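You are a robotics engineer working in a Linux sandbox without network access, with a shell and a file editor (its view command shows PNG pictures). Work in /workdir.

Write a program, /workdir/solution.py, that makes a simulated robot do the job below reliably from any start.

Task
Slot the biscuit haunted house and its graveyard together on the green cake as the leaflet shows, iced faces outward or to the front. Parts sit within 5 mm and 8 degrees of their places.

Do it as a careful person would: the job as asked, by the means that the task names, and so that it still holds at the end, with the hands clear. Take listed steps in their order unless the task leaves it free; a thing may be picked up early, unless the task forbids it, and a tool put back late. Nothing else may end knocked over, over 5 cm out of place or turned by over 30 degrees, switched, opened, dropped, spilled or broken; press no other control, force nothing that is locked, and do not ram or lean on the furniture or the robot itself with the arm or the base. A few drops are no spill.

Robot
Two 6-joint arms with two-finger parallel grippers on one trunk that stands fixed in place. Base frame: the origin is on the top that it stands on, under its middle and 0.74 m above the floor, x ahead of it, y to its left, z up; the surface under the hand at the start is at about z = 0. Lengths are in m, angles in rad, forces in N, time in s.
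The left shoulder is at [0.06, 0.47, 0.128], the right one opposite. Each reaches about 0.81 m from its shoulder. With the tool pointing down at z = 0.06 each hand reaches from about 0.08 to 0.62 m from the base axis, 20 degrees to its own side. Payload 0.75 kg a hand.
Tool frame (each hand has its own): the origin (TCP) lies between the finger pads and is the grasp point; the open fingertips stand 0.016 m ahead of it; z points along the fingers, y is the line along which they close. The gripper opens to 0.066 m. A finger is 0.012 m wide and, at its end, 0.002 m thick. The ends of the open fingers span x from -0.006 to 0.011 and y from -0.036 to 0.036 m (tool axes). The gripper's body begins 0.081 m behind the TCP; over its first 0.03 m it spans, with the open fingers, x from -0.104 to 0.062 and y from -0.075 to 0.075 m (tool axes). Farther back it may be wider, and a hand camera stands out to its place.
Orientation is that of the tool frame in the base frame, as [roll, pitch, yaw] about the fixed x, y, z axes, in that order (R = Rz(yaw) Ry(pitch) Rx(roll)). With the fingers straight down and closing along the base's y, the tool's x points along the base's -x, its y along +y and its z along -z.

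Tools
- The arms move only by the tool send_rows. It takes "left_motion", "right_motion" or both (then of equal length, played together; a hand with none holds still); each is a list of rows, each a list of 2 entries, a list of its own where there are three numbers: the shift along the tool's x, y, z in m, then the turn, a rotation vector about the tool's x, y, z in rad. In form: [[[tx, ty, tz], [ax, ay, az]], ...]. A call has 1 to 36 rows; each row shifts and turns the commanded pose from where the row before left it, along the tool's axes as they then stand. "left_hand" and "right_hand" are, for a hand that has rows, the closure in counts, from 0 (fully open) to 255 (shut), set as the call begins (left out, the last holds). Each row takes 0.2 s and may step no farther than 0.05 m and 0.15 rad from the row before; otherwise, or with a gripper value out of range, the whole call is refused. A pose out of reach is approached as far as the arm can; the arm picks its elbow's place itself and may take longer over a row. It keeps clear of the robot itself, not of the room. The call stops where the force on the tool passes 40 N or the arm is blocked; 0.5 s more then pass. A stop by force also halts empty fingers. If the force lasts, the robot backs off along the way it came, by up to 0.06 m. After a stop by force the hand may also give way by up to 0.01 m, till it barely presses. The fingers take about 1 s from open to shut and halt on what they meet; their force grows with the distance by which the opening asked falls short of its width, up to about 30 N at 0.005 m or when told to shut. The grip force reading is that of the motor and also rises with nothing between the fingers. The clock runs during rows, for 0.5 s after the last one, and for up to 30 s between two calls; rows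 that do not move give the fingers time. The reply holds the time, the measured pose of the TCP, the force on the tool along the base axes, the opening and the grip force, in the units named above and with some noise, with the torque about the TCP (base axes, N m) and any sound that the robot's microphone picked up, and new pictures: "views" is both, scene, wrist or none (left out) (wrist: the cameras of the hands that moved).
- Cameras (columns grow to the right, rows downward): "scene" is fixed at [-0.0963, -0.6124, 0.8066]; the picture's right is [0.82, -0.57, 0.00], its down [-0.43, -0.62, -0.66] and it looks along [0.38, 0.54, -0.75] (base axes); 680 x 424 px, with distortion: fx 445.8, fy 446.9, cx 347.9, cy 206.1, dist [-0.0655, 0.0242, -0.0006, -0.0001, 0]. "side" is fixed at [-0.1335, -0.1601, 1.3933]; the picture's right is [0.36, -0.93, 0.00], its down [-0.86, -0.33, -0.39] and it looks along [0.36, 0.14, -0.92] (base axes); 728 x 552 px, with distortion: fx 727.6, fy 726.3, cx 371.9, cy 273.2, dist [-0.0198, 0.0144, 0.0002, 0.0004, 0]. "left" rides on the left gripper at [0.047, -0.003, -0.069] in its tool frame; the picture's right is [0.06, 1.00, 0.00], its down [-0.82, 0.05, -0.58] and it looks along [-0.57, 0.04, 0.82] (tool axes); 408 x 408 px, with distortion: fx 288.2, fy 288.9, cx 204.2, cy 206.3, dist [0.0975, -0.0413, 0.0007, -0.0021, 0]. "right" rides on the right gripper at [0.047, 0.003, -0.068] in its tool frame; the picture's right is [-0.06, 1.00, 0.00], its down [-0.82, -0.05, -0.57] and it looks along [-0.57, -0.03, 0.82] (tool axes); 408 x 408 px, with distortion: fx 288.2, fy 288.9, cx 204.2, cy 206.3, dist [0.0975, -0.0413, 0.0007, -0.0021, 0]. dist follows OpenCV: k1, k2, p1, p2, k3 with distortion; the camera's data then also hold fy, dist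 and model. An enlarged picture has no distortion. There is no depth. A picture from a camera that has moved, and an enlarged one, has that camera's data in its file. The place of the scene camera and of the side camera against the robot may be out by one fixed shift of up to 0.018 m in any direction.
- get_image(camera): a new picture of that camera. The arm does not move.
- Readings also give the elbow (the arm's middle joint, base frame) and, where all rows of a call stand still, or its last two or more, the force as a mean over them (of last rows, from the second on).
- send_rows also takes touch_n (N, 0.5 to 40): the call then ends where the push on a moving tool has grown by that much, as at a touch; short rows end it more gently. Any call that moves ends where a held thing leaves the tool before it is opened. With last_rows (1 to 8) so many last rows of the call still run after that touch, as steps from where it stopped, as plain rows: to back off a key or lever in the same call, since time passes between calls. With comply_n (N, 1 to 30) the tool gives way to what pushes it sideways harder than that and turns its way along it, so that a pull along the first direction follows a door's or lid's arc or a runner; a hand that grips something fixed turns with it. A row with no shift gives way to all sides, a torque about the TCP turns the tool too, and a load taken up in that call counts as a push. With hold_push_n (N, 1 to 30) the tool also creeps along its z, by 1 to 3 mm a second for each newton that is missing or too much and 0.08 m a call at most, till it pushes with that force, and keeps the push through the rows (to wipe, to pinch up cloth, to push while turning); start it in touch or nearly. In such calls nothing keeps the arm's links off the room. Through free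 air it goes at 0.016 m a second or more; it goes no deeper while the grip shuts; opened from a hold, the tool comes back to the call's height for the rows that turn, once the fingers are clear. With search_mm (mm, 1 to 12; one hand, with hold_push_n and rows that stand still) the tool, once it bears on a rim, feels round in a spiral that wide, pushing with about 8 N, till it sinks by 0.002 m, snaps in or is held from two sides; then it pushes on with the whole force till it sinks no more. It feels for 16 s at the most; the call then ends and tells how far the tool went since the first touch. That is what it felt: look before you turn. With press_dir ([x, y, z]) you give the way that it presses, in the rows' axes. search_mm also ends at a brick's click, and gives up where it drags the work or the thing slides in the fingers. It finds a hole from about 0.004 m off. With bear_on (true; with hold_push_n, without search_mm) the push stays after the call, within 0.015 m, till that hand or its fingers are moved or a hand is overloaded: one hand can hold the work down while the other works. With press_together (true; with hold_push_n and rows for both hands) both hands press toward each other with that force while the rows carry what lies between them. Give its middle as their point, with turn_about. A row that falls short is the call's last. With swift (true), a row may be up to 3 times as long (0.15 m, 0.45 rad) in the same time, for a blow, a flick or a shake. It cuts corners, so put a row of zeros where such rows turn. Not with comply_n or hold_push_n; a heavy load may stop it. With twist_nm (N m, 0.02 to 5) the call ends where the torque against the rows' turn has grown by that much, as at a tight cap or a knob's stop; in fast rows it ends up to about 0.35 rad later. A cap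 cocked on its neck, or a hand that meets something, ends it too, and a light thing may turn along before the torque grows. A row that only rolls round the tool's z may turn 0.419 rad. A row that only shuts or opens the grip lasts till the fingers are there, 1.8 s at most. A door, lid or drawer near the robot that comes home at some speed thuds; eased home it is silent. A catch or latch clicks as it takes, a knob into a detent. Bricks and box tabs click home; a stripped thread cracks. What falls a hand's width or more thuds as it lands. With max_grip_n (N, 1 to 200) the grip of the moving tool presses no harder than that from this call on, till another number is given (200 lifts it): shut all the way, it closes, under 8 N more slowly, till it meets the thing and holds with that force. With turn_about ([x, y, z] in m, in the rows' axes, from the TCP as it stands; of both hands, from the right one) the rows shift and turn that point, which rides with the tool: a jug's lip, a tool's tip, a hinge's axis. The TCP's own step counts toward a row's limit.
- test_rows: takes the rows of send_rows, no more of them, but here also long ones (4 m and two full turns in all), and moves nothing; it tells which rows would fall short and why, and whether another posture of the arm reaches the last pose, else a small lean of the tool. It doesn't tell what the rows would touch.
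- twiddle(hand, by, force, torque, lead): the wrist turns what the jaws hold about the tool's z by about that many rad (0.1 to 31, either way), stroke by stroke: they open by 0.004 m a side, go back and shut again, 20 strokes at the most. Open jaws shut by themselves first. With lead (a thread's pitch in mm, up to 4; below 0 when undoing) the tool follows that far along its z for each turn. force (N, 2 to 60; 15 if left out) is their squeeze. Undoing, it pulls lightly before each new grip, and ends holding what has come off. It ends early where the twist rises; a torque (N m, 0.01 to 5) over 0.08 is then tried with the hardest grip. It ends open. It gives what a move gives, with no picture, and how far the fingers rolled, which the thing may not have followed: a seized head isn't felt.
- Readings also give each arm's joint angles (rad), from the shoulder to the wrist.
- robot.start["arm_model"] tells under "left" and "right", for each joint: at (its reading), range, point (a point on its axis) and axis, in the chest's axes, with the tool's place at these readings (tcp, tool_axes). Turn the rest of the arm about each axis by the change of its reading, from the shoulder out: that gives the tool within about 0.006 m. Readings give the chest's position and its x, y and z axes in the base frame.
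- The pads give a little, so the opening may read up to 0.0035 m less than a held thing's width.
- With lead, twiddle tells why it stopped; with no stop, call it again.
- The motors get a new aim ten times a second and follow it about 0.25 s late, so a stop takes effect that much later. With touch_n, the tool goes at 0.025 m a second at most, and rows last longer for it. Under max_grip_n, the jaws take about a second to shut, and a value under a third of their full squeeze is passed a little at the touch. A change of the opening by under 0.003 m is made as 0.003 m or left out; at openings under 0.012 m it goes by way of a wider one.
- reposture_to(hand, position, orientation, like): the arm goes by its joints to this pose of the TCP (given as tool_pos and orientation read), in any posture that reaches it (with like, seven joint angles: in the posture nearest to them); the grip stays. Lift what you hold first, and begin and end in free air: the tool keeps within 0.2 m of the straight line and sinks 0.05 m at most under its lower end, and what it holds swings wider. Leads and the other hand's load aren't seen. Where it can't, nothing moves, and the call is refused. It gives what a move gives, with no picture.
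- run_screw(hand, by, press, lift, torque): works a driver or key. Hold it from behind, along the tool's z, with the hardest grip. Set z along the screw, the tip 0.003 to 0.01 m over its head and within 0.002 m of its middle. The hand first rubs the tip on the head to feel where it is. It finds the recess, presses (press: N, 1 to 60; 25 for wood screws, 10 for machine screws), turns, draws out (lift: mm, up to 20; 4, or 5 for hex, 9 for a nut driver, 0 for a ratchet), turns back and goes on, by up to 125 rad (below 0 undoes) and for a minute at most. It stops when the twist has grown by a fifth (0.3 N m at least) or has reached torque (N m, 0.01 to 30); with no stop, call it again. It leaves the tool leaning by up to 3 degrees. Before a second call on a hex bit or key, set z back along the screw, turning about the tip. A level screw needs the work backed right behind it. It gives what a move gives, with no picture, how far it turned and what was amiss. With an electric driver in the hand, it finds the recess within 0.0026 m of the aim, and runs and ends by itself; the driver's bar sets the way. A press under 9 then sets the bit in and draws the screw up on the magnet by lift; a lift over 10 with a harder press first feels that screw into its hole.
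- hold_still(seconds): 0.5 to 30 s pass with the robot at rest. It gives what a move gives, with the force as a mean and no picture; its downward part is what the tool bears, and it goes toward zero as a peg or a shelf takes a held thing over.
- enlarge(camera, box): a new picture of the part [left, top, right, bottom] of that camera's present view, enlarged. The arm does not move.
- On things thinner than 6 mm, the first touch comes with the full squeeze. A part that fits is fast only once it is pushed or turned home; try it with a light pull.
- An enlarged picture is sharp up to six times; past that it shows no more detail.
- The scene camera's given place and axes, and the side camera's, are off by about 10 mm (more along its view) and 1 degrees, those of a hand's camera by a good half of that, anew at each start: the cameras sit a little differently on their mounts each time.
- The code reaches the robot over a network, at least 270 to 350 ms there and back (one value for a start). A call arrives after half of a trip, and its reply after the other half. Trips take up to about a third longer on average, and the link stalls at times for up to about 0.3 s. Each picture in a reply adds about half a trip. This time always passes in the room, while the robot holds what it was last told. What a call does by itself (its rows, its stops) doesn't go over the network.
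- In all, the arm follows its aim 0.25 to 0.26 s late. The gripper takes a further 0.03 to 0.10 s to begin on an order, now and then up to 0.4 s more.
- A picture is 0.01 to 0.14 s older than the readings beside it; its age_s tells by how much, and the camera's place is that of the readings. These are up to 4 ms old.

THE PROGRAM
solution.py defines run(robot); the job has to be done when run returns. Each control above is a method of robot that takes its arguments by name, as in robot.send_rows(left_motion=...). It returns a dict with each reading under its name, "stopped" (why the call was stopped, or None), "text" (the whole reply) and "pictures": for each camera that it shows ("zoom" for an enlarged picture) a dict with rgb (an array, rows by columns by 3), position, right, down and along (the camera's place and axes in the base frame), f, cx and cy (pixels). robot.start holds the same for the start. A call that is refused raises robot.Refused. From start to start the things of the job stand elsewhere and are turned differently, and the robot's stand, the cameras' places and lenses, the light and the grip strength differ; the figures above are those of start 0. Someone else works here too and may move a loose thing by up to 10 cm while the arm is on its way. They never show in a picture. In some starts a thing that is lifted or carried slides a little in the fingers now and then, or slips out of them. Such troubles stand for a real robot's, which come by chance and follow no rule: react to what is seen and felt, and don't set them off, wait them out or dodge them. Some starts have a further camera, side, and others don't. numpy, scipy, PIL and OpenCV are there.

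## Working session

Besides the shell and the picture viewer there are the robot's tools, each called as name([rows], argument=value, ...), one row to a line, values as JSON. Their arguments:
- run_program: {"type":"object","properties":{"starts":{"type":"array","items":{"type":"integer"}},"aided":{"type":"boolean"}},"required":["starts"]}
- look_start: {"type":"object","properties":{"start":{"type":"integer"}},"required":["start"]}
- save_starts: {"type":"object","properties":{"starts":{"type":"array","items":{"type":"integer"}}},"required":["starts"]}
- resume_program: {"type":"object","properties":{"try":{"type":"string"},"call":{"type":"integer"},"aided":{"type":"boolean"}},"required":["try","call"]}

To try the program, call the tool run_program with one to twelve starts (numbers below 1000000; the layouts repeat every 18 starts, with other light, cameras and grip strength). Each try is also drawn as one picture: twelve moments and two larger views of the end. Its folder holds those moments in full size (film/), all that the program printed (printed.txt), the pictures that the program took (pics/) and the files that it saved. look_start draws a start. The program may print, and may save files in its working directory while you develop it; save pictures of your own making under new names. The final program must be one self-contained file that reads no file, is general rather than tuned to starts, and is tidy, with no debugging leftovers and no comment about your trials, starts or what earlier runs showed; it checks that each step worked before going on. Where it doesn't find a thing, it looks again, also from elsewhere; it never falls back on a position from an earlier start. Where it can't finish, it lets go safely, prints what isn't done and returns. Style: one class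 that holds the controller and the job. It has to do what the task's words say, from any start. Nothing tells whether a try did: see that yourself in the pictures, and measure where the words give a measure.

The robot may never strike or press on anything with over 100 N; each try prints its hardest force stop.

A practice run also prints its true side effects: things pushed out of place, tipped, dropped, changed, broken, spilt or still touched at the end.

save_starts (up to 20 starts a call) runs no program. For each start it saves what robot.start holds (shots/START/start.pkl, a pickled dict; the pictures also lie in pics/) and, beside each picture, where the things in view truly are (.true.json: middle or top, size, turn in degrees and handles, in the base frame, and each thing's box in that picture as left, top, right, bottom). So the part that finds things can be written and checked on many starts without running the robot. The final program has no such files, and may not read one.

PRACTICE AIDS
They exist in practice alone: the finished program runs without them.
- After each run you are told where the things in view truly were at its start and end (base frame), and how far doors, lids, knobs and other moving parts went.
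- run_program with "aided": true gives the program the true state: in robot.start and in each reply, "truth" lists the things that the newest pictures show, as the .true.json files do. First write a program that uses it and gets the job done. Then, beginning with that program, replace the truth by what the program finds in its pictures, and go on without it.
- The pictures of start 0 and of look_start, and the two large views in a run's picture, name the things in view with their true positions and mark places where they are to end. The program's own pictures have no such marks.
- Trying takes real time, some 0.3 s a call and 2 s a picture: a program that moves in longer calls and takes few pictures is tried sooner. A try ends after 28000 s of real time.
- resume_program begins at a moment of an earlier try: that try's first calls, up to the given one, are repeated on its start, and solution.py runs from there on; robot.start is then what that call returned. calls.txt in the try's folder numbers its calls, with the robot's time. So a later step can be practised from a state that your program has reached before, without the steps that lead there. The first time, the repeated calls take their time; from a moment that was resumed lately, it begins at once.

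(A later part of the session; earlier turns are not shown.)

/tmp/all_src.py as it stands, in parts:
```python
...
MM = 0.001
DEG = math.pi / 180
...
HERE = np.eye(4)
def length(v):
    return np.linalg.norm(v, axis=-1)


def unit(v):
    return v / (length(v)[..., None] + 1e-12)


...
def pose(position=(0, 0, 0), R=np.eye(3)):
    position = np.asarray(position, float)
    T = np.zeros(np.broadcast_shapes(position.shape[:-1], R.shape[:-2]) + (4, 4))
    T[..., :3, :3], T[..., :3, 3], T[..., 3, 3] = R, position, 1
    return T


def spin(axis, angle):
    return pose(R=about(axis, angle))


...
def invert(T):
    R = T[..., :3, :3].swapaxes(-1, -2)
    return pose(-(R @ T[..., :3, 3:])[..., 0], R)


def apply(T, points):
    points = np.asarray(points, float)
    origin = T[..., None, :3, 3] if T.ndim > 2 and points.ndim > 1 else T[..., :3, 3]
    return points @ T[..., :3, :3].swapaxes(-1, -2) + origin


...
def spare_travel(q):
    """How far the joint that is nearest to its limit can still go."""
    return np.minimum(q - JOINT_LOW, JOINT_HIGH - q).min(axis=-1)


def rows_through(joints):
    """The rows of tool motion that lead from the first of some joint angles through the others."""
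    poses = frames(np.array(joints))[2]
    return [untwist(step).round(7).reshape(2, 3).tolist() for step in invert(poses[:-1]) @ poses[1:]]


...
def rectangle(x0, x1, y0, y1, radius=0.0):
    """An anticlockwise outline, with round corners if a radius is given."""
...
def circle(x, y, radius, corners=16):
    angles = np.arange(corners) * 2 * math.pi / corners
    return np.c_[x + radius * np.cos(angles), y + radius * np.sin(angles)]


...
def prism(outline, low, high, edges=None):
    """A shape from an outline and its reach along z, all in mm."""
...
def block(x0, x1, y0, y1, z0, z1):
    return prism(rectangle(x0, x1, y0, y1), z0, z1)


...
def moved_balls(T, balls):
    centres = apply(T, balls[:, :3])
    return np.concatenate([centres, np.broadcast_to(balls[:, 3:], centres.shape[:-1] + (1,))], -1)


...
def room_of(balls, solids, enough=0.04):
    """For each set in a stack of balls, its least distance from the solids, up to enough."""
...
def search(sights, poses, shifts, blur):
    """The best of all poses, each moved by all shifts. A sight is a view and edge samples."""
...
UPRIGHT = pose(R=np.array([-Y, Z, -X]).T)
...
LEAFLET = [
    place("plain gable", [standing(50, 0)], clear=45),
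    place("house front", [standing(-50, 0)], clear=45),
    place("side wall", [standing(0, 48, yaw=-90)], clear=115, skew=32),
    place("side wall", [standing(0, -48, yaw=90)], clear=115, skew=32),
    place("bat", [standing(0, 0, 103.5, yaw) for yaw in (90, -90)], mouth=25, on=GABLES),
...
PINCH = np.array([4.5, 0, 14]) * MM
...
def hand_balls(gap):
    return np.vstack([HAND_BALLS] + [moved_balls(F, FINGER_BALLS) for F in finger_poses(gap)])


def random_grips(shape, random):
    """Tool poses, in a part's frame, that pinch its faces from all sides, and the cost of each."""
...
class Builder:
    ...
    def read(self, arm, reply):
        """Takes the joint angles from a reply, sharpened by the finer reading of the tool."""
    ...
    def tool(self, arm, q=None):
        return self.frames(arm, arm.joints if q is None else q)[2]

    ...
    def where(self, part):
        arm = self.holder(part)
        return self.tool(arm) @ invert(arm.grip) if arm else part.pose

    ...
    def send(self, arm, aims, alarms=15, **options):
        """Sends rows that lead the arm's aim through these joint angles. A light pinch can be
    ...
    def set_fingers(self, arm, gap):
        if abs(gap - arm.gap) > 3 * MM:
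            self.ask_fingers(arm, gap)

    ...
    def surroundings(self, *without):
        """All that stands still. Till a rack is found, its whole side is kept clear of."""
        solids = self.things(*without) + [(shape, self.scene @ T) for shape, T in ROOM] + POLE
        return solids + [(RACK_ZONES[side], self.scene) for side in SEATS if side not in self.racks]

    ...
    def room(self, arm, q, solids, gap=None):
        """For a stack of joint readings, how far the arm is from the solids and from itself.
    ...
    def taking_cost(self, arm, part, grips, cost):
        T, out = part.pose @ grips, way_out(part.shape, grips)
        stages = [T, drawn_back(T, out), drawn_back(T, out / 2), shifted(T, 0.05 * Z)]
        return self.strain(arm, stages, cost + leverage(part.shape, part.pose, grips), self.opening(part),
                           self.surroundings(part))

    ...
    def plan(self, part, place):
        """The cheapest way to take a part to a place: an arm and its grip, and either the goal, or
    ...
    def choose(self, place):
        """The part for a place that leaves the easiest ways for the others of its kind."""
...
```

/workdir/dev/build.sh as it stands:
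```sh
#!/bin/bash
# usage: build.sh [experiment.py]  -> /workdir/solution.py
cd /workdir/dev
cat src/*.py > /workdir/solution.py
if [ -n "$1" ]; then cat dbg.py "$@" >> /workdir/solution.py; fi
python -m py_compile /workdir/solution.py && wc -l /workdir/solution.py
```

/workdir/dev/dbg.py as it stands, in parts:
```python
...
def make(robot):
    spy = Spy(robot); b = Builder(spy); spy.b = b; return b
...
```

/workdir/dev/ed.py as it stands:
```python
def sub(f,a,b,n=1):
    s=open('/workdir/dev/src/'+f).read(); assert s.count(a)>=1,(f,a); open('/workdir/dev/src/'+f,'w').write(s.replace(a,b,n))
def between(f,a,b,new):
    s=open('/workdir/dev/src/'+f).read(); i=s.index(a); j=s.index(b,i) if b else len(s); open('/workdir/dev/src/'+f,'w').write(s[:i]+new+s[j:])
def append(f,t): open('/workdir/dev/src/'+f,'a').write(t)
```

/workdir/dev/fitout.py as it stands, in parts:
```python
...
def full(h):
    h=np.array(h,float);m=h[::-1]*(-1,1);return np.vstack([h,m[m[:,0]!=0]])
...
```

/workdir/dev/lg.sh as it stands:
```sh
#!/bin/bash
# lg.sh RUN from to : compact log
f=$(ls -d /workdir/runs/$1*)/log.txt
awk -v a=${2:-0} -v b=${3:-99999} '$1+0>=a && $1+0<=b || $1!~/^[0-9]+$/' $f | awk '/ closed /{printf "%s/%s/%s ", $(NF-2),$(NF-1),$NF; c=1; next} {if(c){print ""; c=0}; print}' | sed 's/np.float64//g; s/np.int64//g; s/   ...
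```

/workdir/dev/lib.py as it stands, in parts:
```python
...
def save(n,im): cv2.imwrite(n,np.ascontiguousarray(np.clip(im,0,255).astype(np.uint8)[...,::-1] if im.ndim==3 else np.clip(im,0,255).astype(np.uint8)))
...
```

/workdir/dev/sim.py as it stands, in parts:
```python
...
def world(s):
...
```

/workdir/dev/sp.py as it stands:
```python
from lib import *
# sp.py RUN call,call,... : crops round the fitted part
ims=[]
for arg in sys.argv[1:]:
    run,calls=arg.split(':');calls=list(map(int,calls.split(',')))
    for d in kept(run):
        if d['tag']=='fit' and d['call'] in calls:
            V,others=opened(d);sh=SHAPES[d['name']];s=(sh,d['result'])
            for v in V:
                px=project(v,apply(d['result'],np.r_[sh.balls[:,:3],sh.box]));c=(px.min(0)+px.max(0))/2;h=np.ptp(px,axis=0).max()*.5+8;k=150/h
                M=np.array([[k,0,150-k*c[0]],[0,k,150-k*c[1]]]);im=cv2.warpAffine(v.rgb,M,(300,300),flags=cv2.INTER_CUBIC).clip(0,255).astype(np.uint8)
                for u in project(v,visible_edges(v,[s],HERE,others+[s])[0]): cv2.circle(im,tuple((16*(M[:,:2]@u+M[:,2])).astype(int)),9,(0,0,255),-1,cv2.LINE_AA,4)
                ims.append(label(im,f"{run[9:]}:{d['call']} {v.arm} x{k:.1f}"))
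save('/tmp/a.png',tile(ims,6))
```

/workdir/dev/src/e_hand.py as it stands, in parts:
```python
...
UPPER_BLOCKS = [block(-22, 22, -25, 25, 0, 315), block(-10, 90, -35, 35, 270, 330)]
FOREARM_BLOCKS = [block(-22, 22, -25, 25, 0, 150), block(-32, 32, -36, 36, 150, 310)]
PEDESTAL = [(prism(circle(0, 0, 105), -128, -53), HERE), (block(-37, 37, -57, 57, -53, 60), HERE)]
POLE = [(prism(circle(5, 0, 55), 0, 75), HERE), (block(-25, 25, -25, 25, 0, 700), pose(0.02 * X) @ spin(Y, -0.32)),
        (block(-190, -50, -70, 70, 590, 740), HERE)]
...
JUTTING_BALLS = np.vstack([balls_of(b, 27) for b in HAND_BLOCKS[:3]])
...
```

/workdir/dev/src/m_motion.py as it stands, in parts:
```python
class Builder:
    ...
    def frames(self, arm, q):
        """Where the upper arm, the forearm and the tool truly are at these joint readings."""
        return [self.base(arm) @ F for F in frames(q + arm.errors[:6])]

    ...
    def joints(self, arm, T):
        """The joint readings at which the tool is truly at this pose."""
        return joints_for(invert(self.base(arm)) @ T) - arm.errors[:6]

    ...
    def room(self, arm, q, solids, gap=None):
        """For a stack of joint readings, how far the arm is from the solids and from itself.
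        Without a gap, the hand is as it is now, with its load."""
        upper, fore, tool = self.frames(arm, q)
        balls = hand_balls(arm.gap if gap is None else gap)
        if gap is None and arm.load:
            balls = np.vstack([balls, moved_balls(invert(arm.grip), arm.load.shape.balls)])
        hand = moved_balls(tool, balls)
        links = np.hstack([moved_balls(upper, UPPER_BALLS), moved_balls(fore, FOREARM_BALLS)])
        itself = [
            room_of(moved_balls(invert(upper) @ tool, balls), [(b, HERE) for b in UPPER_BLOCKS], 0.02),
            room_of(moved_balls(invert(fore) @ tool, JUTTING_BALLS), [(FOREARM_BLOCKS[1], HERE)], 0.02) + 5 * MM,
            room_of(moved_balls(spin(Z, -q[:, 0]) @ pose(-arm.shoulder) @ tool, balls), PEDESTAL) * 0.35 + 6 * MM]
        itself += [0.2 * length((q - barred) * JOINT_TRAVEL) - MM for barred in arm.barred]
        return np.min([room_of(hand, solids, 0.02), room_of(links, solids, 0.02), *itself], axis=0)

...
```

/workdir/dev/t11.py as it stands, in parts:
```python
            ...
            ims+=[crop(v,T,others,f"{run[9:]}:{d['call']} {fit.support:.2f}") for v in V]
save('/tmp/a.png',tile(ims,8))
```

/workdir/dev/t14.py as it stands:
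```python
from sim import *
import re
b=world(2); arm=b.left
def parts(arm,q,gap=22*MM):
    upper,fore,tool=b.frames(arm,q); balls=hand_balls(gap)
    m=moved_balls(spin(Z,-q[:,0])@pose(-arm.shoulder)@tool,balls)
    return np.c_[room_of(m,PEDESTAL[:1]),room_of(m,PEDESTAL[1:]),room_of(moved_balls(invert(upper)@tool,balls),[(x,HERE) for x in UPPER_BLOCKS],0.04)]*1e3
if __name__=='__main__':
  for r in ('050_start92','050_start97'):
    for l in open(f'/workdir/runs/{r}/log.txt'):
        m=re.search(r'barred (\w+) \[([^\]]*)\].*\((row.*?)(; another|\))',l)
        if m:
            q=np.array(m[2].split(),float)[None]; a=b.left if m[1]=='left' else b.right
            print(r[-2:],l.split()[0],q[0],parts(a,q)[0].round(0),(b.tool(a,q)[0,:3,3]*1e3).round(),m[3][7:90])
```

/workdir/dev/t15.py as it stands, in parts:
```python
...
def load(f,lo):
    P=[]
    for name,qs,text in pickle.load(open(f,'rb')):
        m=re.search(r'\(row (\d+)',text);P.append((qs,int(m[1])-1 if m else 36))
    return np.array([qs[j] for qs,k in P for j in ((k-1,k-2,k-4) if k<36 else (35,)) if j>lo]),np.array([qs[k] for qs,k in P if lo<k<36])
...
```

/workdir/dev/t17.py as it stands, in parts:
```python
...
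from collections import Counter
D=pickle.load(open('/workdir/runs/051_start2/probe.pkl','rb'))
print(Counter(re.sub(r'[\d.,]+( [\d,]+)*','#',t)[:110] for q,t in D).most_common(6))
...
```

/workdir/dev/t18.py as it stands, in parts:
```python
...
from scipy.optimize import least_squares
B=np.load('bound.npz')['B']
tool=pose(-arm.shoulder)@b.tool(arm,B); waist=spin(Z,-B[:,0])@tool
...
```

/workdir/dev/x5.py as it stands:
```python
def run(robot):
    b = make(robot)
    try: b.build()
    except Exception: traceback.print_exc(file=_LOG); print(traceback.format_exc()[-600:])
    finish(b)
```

```bash
cd /workdir/dev && cat > t19.py <<'E'
from t14 import *
from collections import Counter
D=pickle.load(open('/workdir/runs/051_start2/probe.pkl','rb'))
print(D[0][1]); print(D[3][1])
S=[]
for q,t in D:
    m=re.search(r'\(row (\d+): ([^;]*); short by ([\d.]+) m and ([\d.]+) rad',t)
    if m and int(m[1])>10: S.append((float(m[3]),float(m[4])))
print(Counter(s for s,_ in S).most_common(12)); print(Counter(r for _,r in S).most_common(6))
B=np.load('bound.npz')['B']; tool=pose(-arm.shoulder)@b.tool(arm,B)
p=tool[:,:3,3]*1e3; r=np.hypot(p[:,0],p[:,1]); az=np.degrees(np.arctan2(p[:,1],p[:,0])); tilt=np.degrees(np.arccos(-tool[:,2,2]))
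rad=unit(p*(1,1,0)); yr=abs((tool[:,:3,1]*rad).sum(1))
img=np.full((600,1200,3),255,np.uint8)
for k in range(len(B)):
    c=cv2.applyColorMap(np.uint8([[min(255,tilt[k]*3.2)]]),cv2.COLORMAP_JET)[0,0].tolist()
    cv2.circle(img,(int((r[k]-90)*4.5),int(300-(p[k,2]+50)*7)),3,c,-1)
    c=cv2.applyColorMap(np.uint8([[min(255,(p[k,2]+83)*3.9)]]),cv2.COLORMAP_JET)[0,0].tolist()
    cv2.circle(img,(int(650+p[k,0]*2),int(260-p[k,1]*1.7)),2,c,-1)
for x in range(100,221,20): cv2.putText(img,str(x),(int((x-90)*4.5),590),0,.5,(0,0,0))
for z in range(-80,-10,20): cv2.putText(img,str(z),(0,int(300-(z+50)*7)),0,.5,(0,0,0))
cv2.imwrite('/tmp/a.png',img)
E
python t19.py
```

```text
left hand would fall short: row 29, 30, 31, 32, 33, 34, 35 (row 29: the arm would meet the robot's body; short by 0.006 m and 0.0 rad; no clear posture reaches the last pose from here)
left hand would fall short: row 32, 33, 34, 35 (row 32: the arm would meet the robot's body; short by 0.005 m and 0.0 rad; no clear posture reaches the last pose from here)
[(0.004, 299), (0.005, 289), (0.006, 197), (0.007, 186), (0.003, 123), (0.008, 30)]
[(0.0, 1115), (0.017, 7), (0.052, 1), (0.035, 1)]
```

View /tmp/a.png

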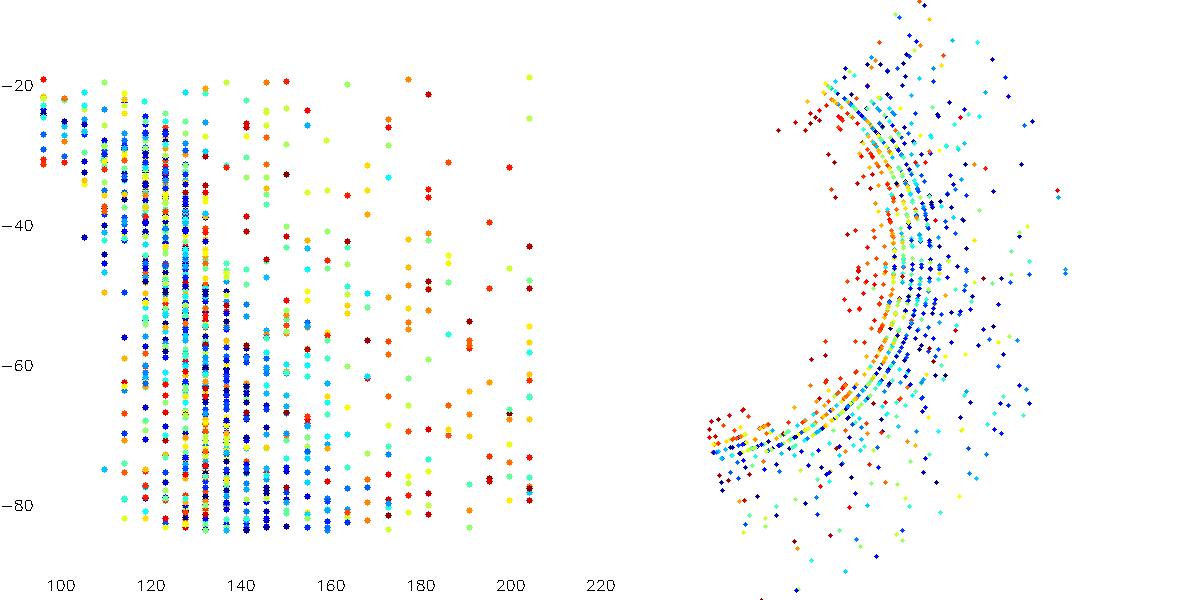

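```bash
cd /workdir/dev && cat > t20.py <<'E'
from t14 import *
from scipy.optimize import least_squares
D=pickle.load(open('/workdir/runs/051_start2/probe.pkl','rb')); B=[]
for q,t in D:
    m=re.search(r'\(row (\d+): ([^;]*); short by ([\d.]+) m and ([\d.]+) rad',t)
    if m and int(m[1])>11 and float(m[4])==0:
        k=int(m[1]); B.append(q[k-1]+(q[k-2]-q[k-1])*float(m[3])/0.0045)
B=np.array(B); np.savez('bound2.npz',B=B)
tool=pose(-arm.shoulder)@b.tool(arm,B); waist=spin(Z,-B[:,0])@tool
def rbox(p,hx,hy,r,top,cx=0):
    d=np.stack([abs(p[...,0]-cx)-hx+r,abs(p[...,1])-hy+r],-1); s=length(np.maximum(d,0))+np.minimum(d.max(-1),0)-r
    z=p[...,2]-top; return np.where((s>0)&(z>0),np.hypot(s,z),np.maximum(s,z))
S0=np.array([(4,15,12,12),(4,22,-10,20),(0,25,-45,28),(0,60,-86,25),(0,30,-86,25),(52,0,-82,20),(-95,5,-115,32),(-55,5,-115,32),(0,0,-130,40)],float)
G0=np.array([100,100,70,-53,0, 40,55,25,50,0.])
def dist(x,detail=False):
    S=x[10:].reshape(-1,4); S=np.vstack([S,S*(1,-1,1,1)])
    a=rbox(apply(tool,S[:,:3]*MM)*1e3,*x[:5])-S[:,3]; c=rbox(apply(waist,S[:,:3]*MM)*1e3,*x[5:10])-S[:,3]
    o=np.c_[a,c]; return o if detail else o.min(1)
if __name__=='__main__':
  best=None; rng=np.random.default_rng(0)
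  for trial in range(8):
    x0=np.r_[G0,S0.ravel()]; x=(x0 if best is None else best.x)+rng.normal(0,6,len(x0))*(trial>0)
    f=least_squares(lambda x:np.r_[dist(x),(x-x0)/25],x,loss='soft_l1',f_scale=1.5,max_nfev=60)
    if best is None or f.cost<best.cost: best=f
  f=best; d=dist(f.x,True); n=np.bincount(d.argmin(1),minlength=36).reshape(2,2,-1).sum(1)
  print(f.x[:10].round()); print(np.c_[f.x[10:].reshape(-1,4).round(),n.T].astype(int)); print(np.percentile(d.min(1),[0,1,5,25,50,75,95,99,100]).round(1)); np.save('fitx.npy',f.x)
E
time python t20.py
```

```text
[ 99.  90.  61. -48.   2.  26.  50. -49.   7.   4.]
[[   3   -9    7   16  446    0]
 [   0   13  -25   27  320    5]
 [  19   28  -49   18   89    6]
 [  11   68  -82   15   31   26]
 [ -14   77  -75    6   25   12]
 [  54   -1  -84   16   16    5]
 [ -85    0 -101   33   28   21]
 [ -90  -13  -69   -2    0    0]
 [ -16  -26  -46   20   72    3]]
[-9.4 -6.2 -3.9 -1.6 -0.1  1.6  4.1  7.4 15.7]
real	1m6.821s
user	1m45.283s
sys	0m0.249s
```

```bash
cd /workdir/dev && cat > t21.py <<'E'
from t20 import *
balls=hand_balls(22*MM); print(len(balls))
A=moved_balls(tool,balls)*1e3; W=moved_balls(waist,balls)*1e3
def d2(x): return np.c_[(rbox(A[...,:3],*x[:5])-A[...,3]).min(1),(rbox(W[...,:3],*x[5:10])-W[...,3]).min(1)]-x[10]
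for x0 in ([100,95,60,-50,0,30,50,5,20,0,0],[95,90,50,-55,0,30,50,5,10,0,8]):
    x0=np.array(x0,float); f=least_squares(lambda x:np.r_[d2(x).min(1),(x-x0)/25],x0,loss='soft_l1',f_scale=2,max_nfev=60,diff_step=None)
    d=d2(f.x); print(f.x.round(),np.bincount(d.argmin(1)),np.percentile(d.min(1),[0,1,5,25,50,75,95,99,100]).round(1))
x=np.load('fitx.npy')
import t20
Q=np.array([[0.83,-0.09,2.6,-0.57,1.41,-0.34],[0.85,-0.03,2.6,-0.61,1.45,2.83],[0.87,0.09,2.58,-0.62,1.5,2.91],[0.78,-0.17,2.64,-0.57,1.35,-0.41],[0.29,-0.59,2.72,-0.34,1.08,1.93],[0.15,-0.63,2.74,-0.25,1.01,1.75]])
t20.tool=tool=pose(-arm.shoulder)@b.tool(arm,Q); t20.waist=waist=spin(Z,-Q[:,0])@tool
print(dist(x).round(1)); A=moved_balls(tool,balls)*1e3; W=moved_balls(waist,balls)*1e3; print(d2(f.x).min(1).round(1))
E
python t21.py; ./lg.sh 050_start92 | grep -A1 "errors" | cut -c1-200 | tail -5
```

```text
68
[101.  93.  65. -46.   1.  28.  47. -28.  10.  -2.   1.] [1024   81] [-13.2  -9.6  -5.9  -1.9  -0.    2.    4.6   7.7  14.4]
[ 99.  93.  65. -46.   4.  28.  47. -28.  10.  -2.   1.] [1024   81] [-13.2  -9.6  -5.9  -1.9  -0.    2.    4.6   7.7  14.4]
[-2.2 -1.2 -6.1 -5.9 -1.6 -1.7]
[ -0.8  -2.2 -13.7  -3.4  -2.8  -5. ]
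127 errors [-24.24 2.16 0.97 70.87 5.61 -24.49 0.07 2.44 -4.97 3.54 0.34 -0.08 -0.44 -0.95 -0.57 2.59 -3.92] [327.5 197.35 22.2 ] -0.158 [0.7 0.59 0.69 0.97 0.25 1.81 0.54 0.47 1.41 1.29 0.45 0.36 0.7
127 travel left [[350, 360, 260]]
--
162 errors [-19.24 4.51 0.57 51.43 25.56 -30.96 2.3 -0.56 -6.01 5.24 2.72 1.37 0.42 0.52 0.09 3.55 -4.96] [327.34 197.61 22.09] -0.198 [0.46 0.31 0.41 0.33 0.6 1.22 0.52 0.38 1.27 0.45 0.7 0.54 1.34 0
162 travel right [[350, -360, 260]]
```

```bash
cd /workdir/dev && python - <<'E'
from ed import *
sub('e_hand.py','''PEDESTAL = [(prism(circle(0, 0, 105), -128, -53), HERE), (block(-37, 37, -57, 57, -53, 60), HERE)]
''','''PEDESTAL = [(prism(rectangle(-102, 102, -94, 94, 66), -128, -45), HERE)]
TURRET = [(block(-30, 30, -50, 50, -45, 15), HERE)]
''')
between('m_motion.py','''        itself = [
''','''        itself += [0.2''','''        as_read = frames(q)[2]
        itself = [
            room_of(moved_balls(invert(upper) @ tool, balls), [(b, HERE) for b in UPPER_BLOCKS], 0.02),
            room_of(moved_balls(invert(fore) @ tool, JUTTING_BALLS), [(FOREARM_BLOCKS[1], HERE)], 0.02) + 5 * MM,
            room_of(moved_balls(as_read, balls), PEDESTAL) * 0.45 + 3.5 * MM,
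            room_of(moved_balls(spin(Z, -q[:, 0]) @ as_read, balls), TURRET) * 0.45 + 3.5 * MM]
''')
sub('m_motion.py','''        """For a stack of joint readings, how far the arm is from the solids and from itself.
        Without a gap, the hand is as it is now, with its load."""''','''        """For a stack of joint readings, how far the arm is from the solids and from itself; the
        robot guards its base by the readings. Without a gap, the hand is as it is now, with its load."""''')
E
cat > t22.py <<'E'
from sim import *
x=np.load('fitx.npy')
def rbox(p,hx,hy,r,top,cx=0):
    d=np.stack([abs(p[...,0]-cx)-hx+r,abs(p[...,1])-hy+r],-1); s=length(np.maximum(d,0))+np.minimum(d.max(-1),0)-r
    z=p[...,2]-top; return np.where((s>0)&(z>0),np.hypot(s,z),np.maximum(s,z))
def oracle(q):
    tool=frames(q)[2]; S=x[10:].reshape(-1,4); S=np.vstack([S,S*(1,-1,1,1)])
    return min((rbox(apply(tool,S[:,:3]*MM)*1e3,*x[:5])-S[:,3]).min(),(rbox(apply(spin(Z,-q[0])@tool,S[:,:3]*MM)*1e3,*x[5:10])-S[:,3]).min())
for s in map(int,sys.argv[1:]):
  line=f'{s}: '
  for e in (0,.07,-.07):
    b=world(s); b.left.errors[:6]=[-e/3,0,0,e,e*.6,0]
    for place in LEAFLET[:14]:
        if place.kind in ('gravestone','ghost'):
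            part=b.choose(place);pl=b.plan(part,place)
            line+= f"{pl.arm.name[0]}{pl.cost:.0f}{'H'*(pl.meeting is not None)}/{min(99,oracle(b.joints(pl.arm,part.pose@pl.grip))):.0f} " if np.isfinite(pl.cost) else 'FAIL '
        else: part=[p for p in b.parts if p.kind==place.kind and not p.place][0]
        part.pose=b.cake@place.poses[0];part.place=place;part.rack=None
    line+='| '
  print(line,flush=True)
E
(timeout 560 python t22.py 2 7 10 1 > /tmp/p1.txt 2>&1 & timeout 560 python t22.py 15 14 6 8 > /tmp/p2.txt 2>&1; wait); cat /tmp/p1.txt /tmp/p2.txt
```

```text
Traceback (most recent call last):
  File "/workdir/dev/t22.py", line 1, in <module>
    from sim import *
  File "/workdir/dev/sim.py", line 2, in <module>
    from lib import *
  File "/workdir/dev/lib.py", line 7, in <module>
    np.set_printoptions(precision=2,suppress=True,linewidth=170)
    ^^
NameError: name 'np' is not defined
15: l0/8 l5/-6 l4/-6 l9/-3 | l0/15 l1/0 l1/2 l6/-3 | l6/-2 l0/11 l2/-4 l13H/23 | 
14: l0/13 l0/4 l0/7 l5/1 | l0/16 l0/15 l0/13 l4/12 | l1/5 l0/11 l0/7 l8/-2 | 
6: l0/5 l0/12 l0/43 l4/17 | l0/11 l0/19 l0/50 l4/24 | l1/-0 l0/24 l0/9 l4/24 | 
8: l0/41 l0/27 l0/21 l4/15 | l0/44 l0/37 l0/27 l4/17 | l0/40 l0/19 l0/17 l5/5 | 
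```

```bash
cd /workdir/dev && sed -i 's/^for s in map(int,sys.argv\[1:\]):/for s in map(int,sys.argv[1:] if __name__=="__main__" else []):/' t22.py && cat > t23.py <<'E'
from t22 import *
for s in (2,7,10,15,1):
    b=world(s)
    for e in (0,-.07):
      b.left.errors[:6]=[-e/3,0,0,e,e*.6,0]
      for part in b.parts:
        if part.kind in ('gravestone','ghost'):
            r=length(part.pose[:2,3]-b.left.shoulder[:2])
            if r>.15: continue
            g,ql=random_grips(part.shape,b.random); c=b.taking_cost(b.left,part,g,ql); ok=np.flatnonzero(np.isfinite(c))
            if not len(ok): print(s,e,part.kind,round(r*1e3),'none'); continue
            o=np.array([oracle(q) for q in b.joints(b.left,part.pose@g[ok])])
            txt=''
            for lo in (-99,0,4,8):
                m=o>lo
                if m.any(): k=ok[m][c[ok][m].argmin()]; txt+=f' >{lo}: {c[k]:.1f} y{apply(g[k],PINCH)[1]*1e3:.0f} a{math.degrees(math.atan2(g[k][0,2],-g[k][1,2])):.0f}'
            print(s,e,part.kind[:5],round(r*1e3),txt)
E
timeout 570 python t23.py
```

```text
2 0 grave 137  >-99: 1.4 y43 a37 >0: 1.9 y48 a37
2 0 ghost 132  >-99: 2.2 y60 a11 >0: 2.2 y60 a11
2 -0.07 grave 137  >-99: 2.4 y45 a-28 >0: 2.4 y47 a-34 >4: 4.3 y54 a-42
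2 -0.07 ghost 132  >-99: 0.9 y53 a-52 >0: 0.9 y53 a-52 >4: 1.3 y59 a-40 >8: 2.0 y62 a-28
7 0 grave 141  >-99: 0.6 y42 a-39 >0: 0.6 y42 a-39 >4: 1.0 y45 a-38 >8: 5.2 y47 a-36
7 -0.07 grave 141  >-99: 0.2 y46 a-33 >0: 0.2 y46 a-33 >4: 0.2 y46 a-33 >8: 0.2 y44 a-41
10 0 grave 140  >-99: 0.6 y42 a-39 >0: 0.6 y42 a-39 >4: 0.6 y45 a-41 >8: 3.0 y41 a-32
10 -0.07 grave 140  >-99: 0.2 y46 a-33 >0: 0.2 y46 a-33 >4: 0.2 y46 a-33 >8: 0.2 y42 a-34
15 0 grave 131  >-99: 4.7 y52 a29
15 0 grave 131  >-99: 3.0 y43 a-42
15 -0.07 grave 131  >-99: 3.6 y48 a-39 >0: 5.3 y54 a-42
15 -0.07 grave 131  >-99: 1.1 y46 a-45 >0: 1.1 y46 a-45 >4: 6.4 y53 a-55
```

```bash
cd /workdir/dev && cat > x14.py <<'E'
def run(robot):
    b = make(robot); arm = b.left; res = []
    for gap in (.022, .013, .040):
        b.set_fingers(arm, gap); b.send(arm, [arm.aim] * 5); rng = np.random.default_rng(5); out = []
        while len(out) < 24:
            az, z = rng.uniform(-40, 40) * DEG, rng.uniform(0.06, 0.08)
            a = rng.uniform(-50, 50) * DEG; zz = np.array([math.sin(a), -math.cos(a), 0]); y = rng.choice([-1, 1]) * Z
            R = UPRIGHT[:3, :3] @ np.array([np.cross(y, zz), y, zz]).T
            radii = np.arange(0.17, 0.095, -0.003)
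            T = pose(np.c_[arm.shoulder[0] + radii * math.cos(az), arm.shoulder[1] + radii * math.sin(az), z + 0 * radii], R)
            q = b.joints(arm, T)
            if spare_travel(q[:18]).min() < 0.02: continue
            qs = list(np.linspace(arm.joints, q[0], 11)[:-1]) + list(q)
            text = robot.test_rows(left_motion=rows_through(qs))['text']
            m = re.search(r'\(row (\d+): ([^;]*); short by ([\d.]+)', text)
            out.append(round(1e3 * (radii[max(0, int(m[1]) - 10)] + float(m[3]))) if m else 0)
        print(round(arm.gap * 1e3), out)
E
./build.sh x14.py
```

```text
1935 /workdir/solution.py
```

run_program(starts=[15])

```text
start 15: the program ran to its end; ended at 41 s after 78 calls; force stops 0; side effects: none; picture: runs/052_start15/film.png
truly, at the start (base frame, m): gingerbread house front middle [0.407, 0.485, 0.078], turned -87.0 degrees; gingerbread side wall middle [0.254, 0.54, 0.047], turned -87.0 degrees; gingerbread side wall middle [0.26, 0.416, 0.047], turned -87.0 degrees; split tree biscuit middle [0.329, 0.541, 0.057], turned -87.0 degrees; pointed tree biscuit middle [0.335, 0.422, 0.055], turned -87.0 degrees; ghost biscuit middle [0.192, 0.382, 0.041], turned -87.0 degrees; gravestone biscuit middle [0.182, 0.57, 0.035], turned -87.0 degrees; gravestone biscuit middle [0.186, 0.508, 0.035], turned -87.0 degrees; gravestone biscuit middle [0.189, 0.446, 0.035], turned -87.0 degrees; plain gingerbread gable middle [0.462, -0.208, 0.078], turned -92.0 degrees; bat biscuit middle [0.298, -0.202, 0.041], turned -92.0 degrees; roof biscuit middle [0.352, -0.204, 0.053], turned -92.0 degrees; roof biscuit middle [0.407, -0.206, 0.053], turned -92.0 degrees; sugar pumpkin middle [0.069, -0.161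, 0.023], turned 105.0 degrees; fence biscuit middle [0.246, -0.114, 0.032], turned -92.0 degrees; fence biscuit middle [0.242, -0.207, 0.032], turned -92.0 degrees
truly, at the end (base frame, m): gingerbread house front middle [0.407, 0.485, 0.078], turned -87.0 degrees; gingerbread side wall middle [0.254, 0.54, 0.047], turned -87.0 degrees; gingerbread side wall middle [0.26, 0.416, 0.047], turned -87.0 degrees; split tree biscuit middle [0.329, 0.541, 0.057], turned -87.0 degrees; pointed tree biscuit middle [0.335, 0.422, 0.055], turned -87.0 degrees; ghost biscuit middle [0.192, 0.382, 0.041], turned -87.0 degrees; gravestone biscuit middle [0.182, 0.57, 0.035], turned -87.0 degrees; gravestone biscuit middle [0.186, 0.508, 0.035], turned -87.0 degrees; gravestone biscuit middle [0.189, 0.446, 0.035], turned -87.0 degrees; plain gingerbread gable middle [0.462, -0.208, 0.078], turned -92.0 degrees; bat biscuit middle [0.298, -0.202, 0.041], turned -92.0 degrees; roof biscuit middle [0.352, -0.204, 0.053], turned -92.0 degrees; roof biscuit middle [0.407, -0.206, 0.053], turned -92.0 degrees; sugar pumpkin middle [0.069, -0.161, 0.023], turned 105.0 degrees; fence biscuit middle [0.246, -0.114, 0.032], turned -92.0 degrees; fence biscuit middle [0.242, -0.207, 0.032], turned -92.0 degrees
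22 [141, 142, 179, 153, 145, 143, 132, 140, 145, 138, 133, 139, 149, 142, 140, 136, 142, 143, 140, 134, 132, 138, 145, 147]
13 [137, 139, 173, 148, 141, 139, 128, 137, 142, 133, 128, 135, 144, 138, 136, 133, 137, 138, 136, 130, 128, 134, 140, 142]
40 [149, 149, 183, 162, 151, 151, 141, 147, 151, 146, 142, 148, 158, 151, 145, 143, 149, 153, 148, 143, 141, 146, 154, 154]
```

```bash
cd /workdir/dev && ./build.sh x5.py >/dev/null; cat > t24.py <<'E'
from t22 import *
import re
E=[]
for f in sorted(glob.glob('/workdir/runs/0[45][025]_*/log.txt')):
    m=re.findall(r'errors \[([^\]]*)\]',open(f).read())
    if len(m)==4: E.append(np.array(m[2].split(),float)*1e-3)
E=np.array(E); np.save('errs.npy',E); print(len(E)); print((E[:,:6].std(0)*1e3).round(),(abs(E[:,:6]).max(0)*1e3).round())
def orc(q,gap):
    tool=frames(q)[2]; S=x[10:].reshape(-1,4).copy(); S[[0,1,2,8],1]+=np.sign(S[[0,1,2,8],1])*(gap-22)/2; S=np.vstack([S,S*(1,-1,1,1)])
    return np.minimum((rbox(apply(tool,S[:,:3]*MM)*1e3,*x[:5])-S[:,3]).min(1),(rbox(apply(spin(Z,-q[:,0])@tool,S[:,:3]*MM)*1e3,*x[5:10])-S[:,3]).min(1))
if __name__=='__main__':
  for s in range(18):
    b=world(s)
    for part in b.parts:
        r=length(part.pose[:2,3]-b.left.shoulder[:2])
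        if part.rack!='left' or r>.146: continue
        g,ql=random_grips(part.shape,b.random); keep=(ql<4)&(g[:,1,2]<-.3); g,ql=g[keep][:2500],ql[keep][:2500]; best=[]
        for e in E:
            b.left.errors=e; q=b.joints(b.left,part.pose@g); ok=spare_travel(q)>.05
            ok[ok]=b.room(b.left,q[ok],b.surroundings(part),12*MM)>-3*MM
            best.append(orc(q[ok],12).max() if ok.any() else -99)
        print(s,part.kind[:5],round(r*1e3),np.sort(best).round().astype(int).tolist())
E
timeout 570 python t24.py
```

```text
18
[17.  3.  6. 53. 24. 33.] [31.  5. 17. 95. 51. 64.]
2 grave 137 [3, 3, 6, 7, 8, 8, 8, 8, 11, 11, 12, 12, 14, 15, 15, 16, 16, 20]
2 ghost 132 [10, 10, 10, 10, 10, 11, 11, 11, 11, 11, 11, 12, 12, 13, 14, 14, 16, 18]
3 grave 132 [1, 1, 2, 2, 2, 4, 4, 5, 5, 5, 5, 6, 6, 6, 7, 7, 9, 11]
3 grave 145 [8, 17, 18, 18, 20, 20, 22, 29, 30, 31, 31, 31, 33, 34, 35, 36, 36, 41]
6 grave 145 [15, 15, 15, 16, 16, 16, 16, 16, 17, 17, 17, 19, 19, 20, 20, 20, 22, 24]
7 grave 141 [6, 8, 8, 9, 9, 11, 14, 14, 15, 16, 17, 18, 19, 19, 19, 20, 21, 23]
10 grave 140 [4, 8, 9, 10, 10, 12, 13, 15, 16, 17, 18, 18, 20, 20, 20, 20, 22, 24]
12 grave 139 [7, 8, 8, 9, 9, 10, 10, 10, 10, 11, 11, 11, 12, 13, 13, 13, 16, 17]
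14 grave 145 [13, 14, 14, 15, 15, 15, 15, 16, 16, 16, 16, 17, 17, 18, 19, 20, 21, 21]
15 grave 131 [-1, -1, -1, 0, 1, 3, 3, 4, 4, 4, 4, 5, 6, 6, 7, 8, 8, 11]
15 grave 131 [2, 2, 2, 2, 3, 3, 8, 10, 11, 11, 11, 11, 13, 13, 14, 14, 15, 20]
```

```bash
cd /workdir/dev && ./lg.sh 050_start96 297 480 | grep -v "travel\|vantage\|true up\|rack" | sed -n '14,44p' | cut -c1-130; sed -n '305,322p' ../runs/050_start96/calls.txt | cut -c1-170; python sp.py 050_start96:301,327,348
```

```text
333 settled left 2 [-0.1 0.55 -0.02 -7.15 -1.79 0.27]
10.7/5.6/0.0 10.4/5.6/0.1 
341 TROUBLE side wall the fingers did not close on it
344 plan side wall 0.346 left [ 0.79 60.01 0. ] [ 0.12 -0.99 0. ]
346 fit side wall [(0.66), (0.36)] 72 [-0. -0.04 0.09 1.13 0.23 -0.02]
347 settled left 0 [ 0.62 -0.54 1.12 -1.99 1.7 -9.74]
351 settled left 2 [ 0.38 -0.34 -0.27 -0.72 -0.5 -1.67]
10.7/5.9/0.0 10.7/5.6/0.0 10.7/5.9/0.0 10.7/5.6/0.1 
367 TROUBLE side wall the fingers did not close on it
370 plan side wall 0.249 left [ 2.04 70.17 0. ] [ 0.17 -0.98 0. ]
372 fit side wall [(0.91)] 72 [ 0. -0.04 0.1 1.24 0.12 0.02]
373 settled left 0 [ 0.13 0.65 -1.22 -4.6 0.29 2.26]
376 settled left 1 [ 0.24 0.54 -0.11 -0.27 -0.33 -2.51]
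10.7/5.9/0.0 10.7/5.6/0.1 
386 missed 11.1
388 missed 11.1
390 missed 11.1
392 missed 11.1
10.4/7.0/0.0 10.7/5.9/0.0 10.7/5.2/0.1 
404 TROUBLE side wall the fingers did not close on it
407 plan side wall 0.32 left [-1.97 64.75 0. ] [ 0.11 -0.99 0. ]
409 fit side wall [(0.93)] 72 [-0. -0.03 0.1 1.25 -0.01 0.02]
410 settled left 0 [-0.29 0.16 -0.35 -1.08 -0.15 3.26]
414 settled left 2 [ -0.02 0.07 0.12 -10.12 -2.67 2.04]
10.4/4.8/0.0 10.7/5.9/0.0 10.4/5.2/0.1 
426 TROUBLE side wall the fingers did not close on it
429 plan side wall 0.322 left [-0.13 68.98 0. ] [ 0.11 -0.99 0. ]
431 fit side wall [(0.92)] 72 [ 0. 0.01 0.1 1.28 -0.09 0. ]
432 settled left 0 [-0.93 0.59 -1.01 -1.4 -0.73 -0.15]
436 settled left 2 [-0.13 0.17 -0.08 -3.04 0.09 1.56]
438 missed 11.1
305 710.7 s send_rows
306 711.9 s send_rows
307 713.5 s send_rows
308 714.5 s send_rows
309 715.7 s send_rows
310 717.4 s send_rows
311 718.6 s send_rows
312 719.8 s send_rows
313 721.3 s send_rows
314 722.8 s send_rows
315 723.8 s send_rows
316 725.0 s send_rows
317 726.5 s send_rows
318 728.0 s send_rows
319 729.2 s send_rows
320 730.4 s send_rows
321 731.6 s send_rows
322 731.9 s test_rows
```

View /tmp/a.png

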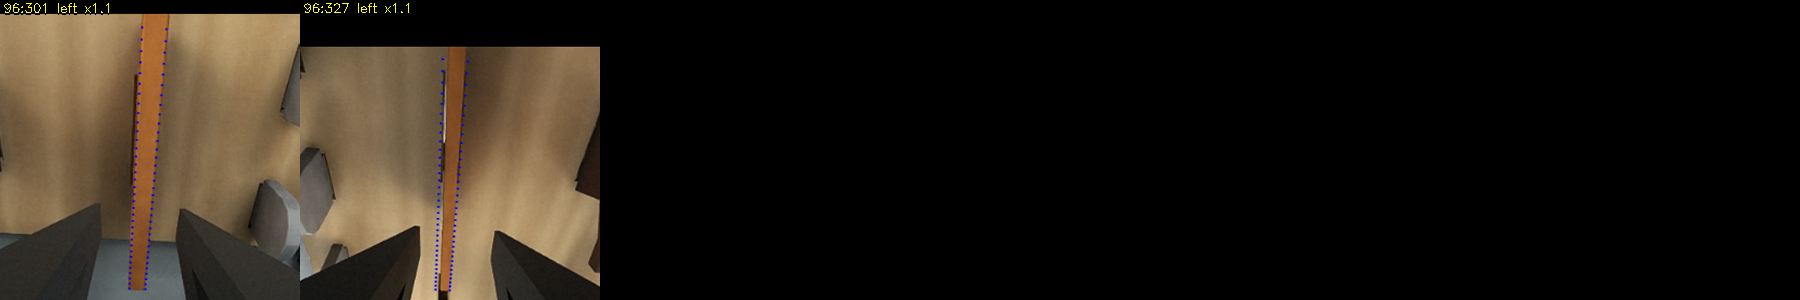

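```bash
cd /workdir/dev && cat > t25.py <<'E'
import glob,re
from collections import Counter
n=0; C=Counter(); first=Counter()
for f in sorted(glob.glob('/workdir/runs/0[45]*/log.txt')):
    if int(f.split('/')[-2][:3])<40: continue
    seq=[]
    for l in list(open(f))+['end']:
        w=l.split()
        if len(w)>2 and w[1]=='closed' and w[2]!='pumpkin': seq.append('%s/%s/%s'%tuple(w[-3:]))
        elif len(w)>1 and w[1]=='missed': seq.append('m')
        elif seq and 'TEXT' not in l and 'stop' not in l:
            n+=1; real=[s for s in seq if s!='m']; C[len(real),len(seq)-len(real)]+=1
            if real: first[real[0].split('/')[1]]+=1
            if len(real)>1 and '96' not in f: print(f.split('/')[-2][1:],' '.join(seq))
            seq=[]
print(n,sorted(C.items())); print(sorted(first.items()))
E
python t25.py | cut -c1-150 | tail -42
```

```text
45_start54 m m 10.6/6.1/1.6 m m m 10.6/6.1/2.3
45_start54 m m m m m m m m 10.8/6.1/1.6 m m m m m m m 10.8/6.1/1.3 m 10.5/6.0/2.0
45_start54 m m m m m m 10.6/5.8/1.5 10.8/6.0/1.2 10.9/6.1/0.0 10.5/5.8/2.4
45_start54 m m 10.6/5.8/1.5 m m m m m 10.5/5.8/2.3
45_start54 10.8/6.1/0.9 m m 10.6/6.0/1.8
45_start54 10.8/6.1/1.2 m m 10.5/5.8/3.0
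45_start54 10.8/6.0/1.5 m 10.8/6.1/1.7
45_start57 10.8/6.2/1.5 m m 10.4/5.6/3.3
45_start57 10.6/5.6/1.9 10.6/6.0/1.3 10.8/6.0/1.1 m m m 10.6/5.8/1.6 10.8/6.0/1.3 m 10.6/6.0/1.7
45_start57 10.6/5.8/1.7 10.8/6.0/0.9 10.8/6.0/0.6 m 10.4/5.6/3.1
45_start57 m 10.8/6.2/1.5 m m 10.4/5.8/3.3
45_start59 10.8/6.2/1.9 m 10.8/6.2/2.0 m 10.6/6.2/3.4
45_start59 m m 10.8/6.2/2.1 m m m m m m 10.8/6.2/1.7 10.3/5.7/4.3
45_start59 m 10.8/6.2/1.5 m 10.6/6.0/2.7
45_start59 10.8/6.2/1.9 m 10.8/6.2/2.9
45_start59 10.8/6.2/1.2 m m 10.8/6.0/1.4 m m 10.8/6.2/1.5 m 10.6/6.0/2.9
45_start59 10.8/6.2/1.5 m m 10.6/6.0/2.4
45_start63 10.8/6.5/1.9 10.4/5.8/4.0
45_start63 10.8/6.1/1.0 m 10.4/5.8/3.2
45_start63 10.8/6.5/1.3 10.4/5.8/3.9
45_start66 m 10.5/5.8/2.3 10.5/5.8/0.9 m 10.5/5.8/1.8 m 10.5/5.8/2.2
45_start66 10.5/5.8/1.6 m m 10.5/5.8/1.8
45_start66 m m 10.5/5.8/1.7 m 10.5/5.8/2.4
45_start70 10.5/6.0/2.1 m m 10.5/6.0/3.3
45_start70 10.7/6.3/1.6 m 10.7/6.3/2.0
45_start70 m 10.7/6.3/1.5 m 10.5/5.7/3.8
45_start70 10.7/6.3/1.9 m 10.7/6.3/2.3
50_start91 m m m 10.6/5.9/1.6 m 10.6/5.9/2.7
50_start91 m 10.6/5.9/2.1 m m m m 10.6/5.9/3.1
50_start92 m 10.7/6.2/1.9 m 10.4/6.0/3.1
50_start92 m 10.7/6.0/1.7 m m 10.4/6.0/1.6 m m m 10.7/6.0/1.4 10.9/6.2/0.3 10.4/6.0/1.7 10.9/6.2/1.2 m 10.9/6.2/0.8 m 10.4/5.7/3.0
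50_start92 m 10.7/6.2/1.8 m 10.4/6.0/3.1
50_start94 m 10.8/6.3/1.6 m 10.4/5.9/3.9
50_start94 m m 10.8/6.1/2.0 m 10.8/6.1/2.1
50_start97 m 10.5/5.9/1.1 m 10.5/5.6/2.3
50_start97 m 10.5/5.6/2.2 m 10.5/5.6/2.2 m m m m 10.9/5.9/0.4 10.9/5.9/0.1 m m m 10.5/5.6/3.0
50_start97 m m m 10.5/5.6/1.6 m 10.5/5.6/3.3
50_start98 10.7/6.3/1.6 10.4/5.9/3.6
50_start98 10.7/6.3/1.4 10.4/5.9/3.9
50_start98 m 10.7/6.3/1.6 10.4/5.9/2.0
224 [((1, 0), 88), ((1, 1), 42), ((1, 2), 19), ((1, 3), 10), ((1, 4), 4), ((1, 5), 5), ((1, 6), 3), ((1, 8), 1), ((2, 0), 8), ((2, 1), 7), ((2, 2), 12
[('4.8', 2), ('5.2', 1), ('5.6', 11), ('5.7', 4), ('5.8', 36), ('5.9', 58), ('6.0', 35), ('6.1', 30), ('6.2', 19), ('6.3', 20), ('6.4', 1), ('6.5', 4)
```

```bash
cd /workdir/dev && cat > x15.py <<'E'
def run(robot):
    Z2 = [[[0, 0, 0], [0, 0, 0]]] * 2
    def cnt(g): return int(round(255 * (1 - g / 66)))
    def pic():
        rgb = robot.enlarge(camera='left', box=[154, 60, 254, 160])['pictures']['zoom']['rgb']; P.append(cv2.resize(np.asarray(rgb), (250, 250)))
    def go(tag, **k):
        r = robot.send_rows(left_motion=Z2, **k); print(tag, r['left_finger_gap'], r['left_grasp_force'], round(r['time'], 1)); pic(); return r['left_finger_gap'] * 1e3
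    P = []; print(robot.start['left_finger_gap'], robot.start['text'][-300:]); pic()
    go('8', left_hand=cnt(8), max_grip_n=200); g = go('10.6', left_hand=cnt(10.6), max_grip_n=200)
    go('stroke', left_hand=cnt(g - 4.2), max_grip_n=4); go('hold', max_grip_n=200)
    cv2.imwrite('strip.png', np.hstack(P)[..., ::-1])
E
./build.sh x15.py
```

```text
1929 /workdir/solution.py
```

resume_program(try="050_start96", call=312)

```text
start 96: the program ran to its end; ended at 727 s after 9 calls; force stops 0; side effects: none; picture: runs/053_start96/film.png
truly, at the start (base frame, m): gingerbread house front middle [0.426, 0.371, 0.078], turned -90.0 degrees; gingerbread side wall middle [0.276, 0.431, 0.047], turned -90.0 degrees; gingerbread side wall middle [0.277, 0.307, 0.047], turned -90.0 degrees; split tree biscuit middle [0.351, 0.43, 0.057], turned -90.0 degrees; pointed tree biscuit middle [0.352, 0.31, 0.055], turned -90.0 degrees; ghost biscuit middle [0.207, 0.277, 0.041], turned -90.0 degrees; gravestone biscuit middle [0.205, 0.465, 0.035], turned -90.0 degrees; gravestone biscuit middle [0.206, 0.403, 0.035], turned -90.0 degrees; gravestone biscuit middle [0.206, 0.341, 0.035], turned -90.0 degrees; plain gingerbread gable middle [0.45, -0.27, 0.078], turned -90.0 degrees; bat biscuit middle [0.285, -0.27, 0.041], turned -90.0 degrees; roof biscuit middle [0.34, -0.27, 0.053], turned -90.0 degrees; roof biscuit middle [0.395, -0.27, 0.053], turned -90.0 degrees; sugar pumpkin middle [0.252, -0.434, 0.023], turned 173.0 degrees; fence biscuit middle [0.23, -0.185, 0.032], turned -90.0 degrees; fence biscuit middle [0.23, -0.278, 0.032], turned -90.0 degrees
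truly, at the end (base frame, m): gingerbread house front middle [0.33, 0.095, 0.078], turned -90.0 degrees; gingerbread side wall middle [0.275, 0.432, 0.047], turned -89.0 degrees; gingerbread side wall middle [0.38, 0.143, 0.047], turned 180.0 degrees; split tree biscuit middle [0.351, 0.43, 0.057], turned -90.0 degrees; pointed tree biscuit middle [0.352, 0.31, 0.055], turned -90.0 degrees; ghost biscuit middle [0.207, 0.277, 0.041], turned -90.0 degrees; gravestone biscuit middle [0.205, 0.465, 0.035], turned -90.0 degrees; gravestone biscuit middle [0.206, 0.403, 0.035], turned -90.0 degrees; gravestone biscuit middle [0.206, 0.341, 0.035], turned -90.0 degrees; plain gingerbread gable middle [0.43, 0.095, 0.078], turned -90.0 degrees; bat biscuit middle [0.285, -0.27, 0.041], turned -90.0 degrees; roof biscuit middle [0.34, -0.27, 0.053], turned -90.0 degrees; roof biscuit middle [0.395, -0.27, 0.053], turned -90.0 degrees; sugar pumpkin middle [0.252, -0.434, 0.023], turned 173.0 degrees; fence biscuit middle [0.23, -0.185, 0.032], turned -90.0 degrees; fence biscuit middle [0.23, -0.278, 0.032], turned -90.0 degrees
0.007 
right_grasp_force: 0.1
right_joint angles: [0.602, 0.574, 0.0, 1.571, 1.424, 1.101, -0.892]
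right_elbow: [0.2361, -0.3491, 0.3471]
left joints allow a turn about the tool's z of: [4.712, -1.396]
chest position: [0.0001, -0.0001, 0.128]
chest axes: [[1.0, 0.0, 0.0], [0.0, 1.0, 0.0], [0.0, 0.0, 1.0]]
8 0.007 0.1 721.4
10.6 0.0107 0.0 723.1
stroke 0.0056 0.0 724.8
hold 0.0056 0.0 726.4
```

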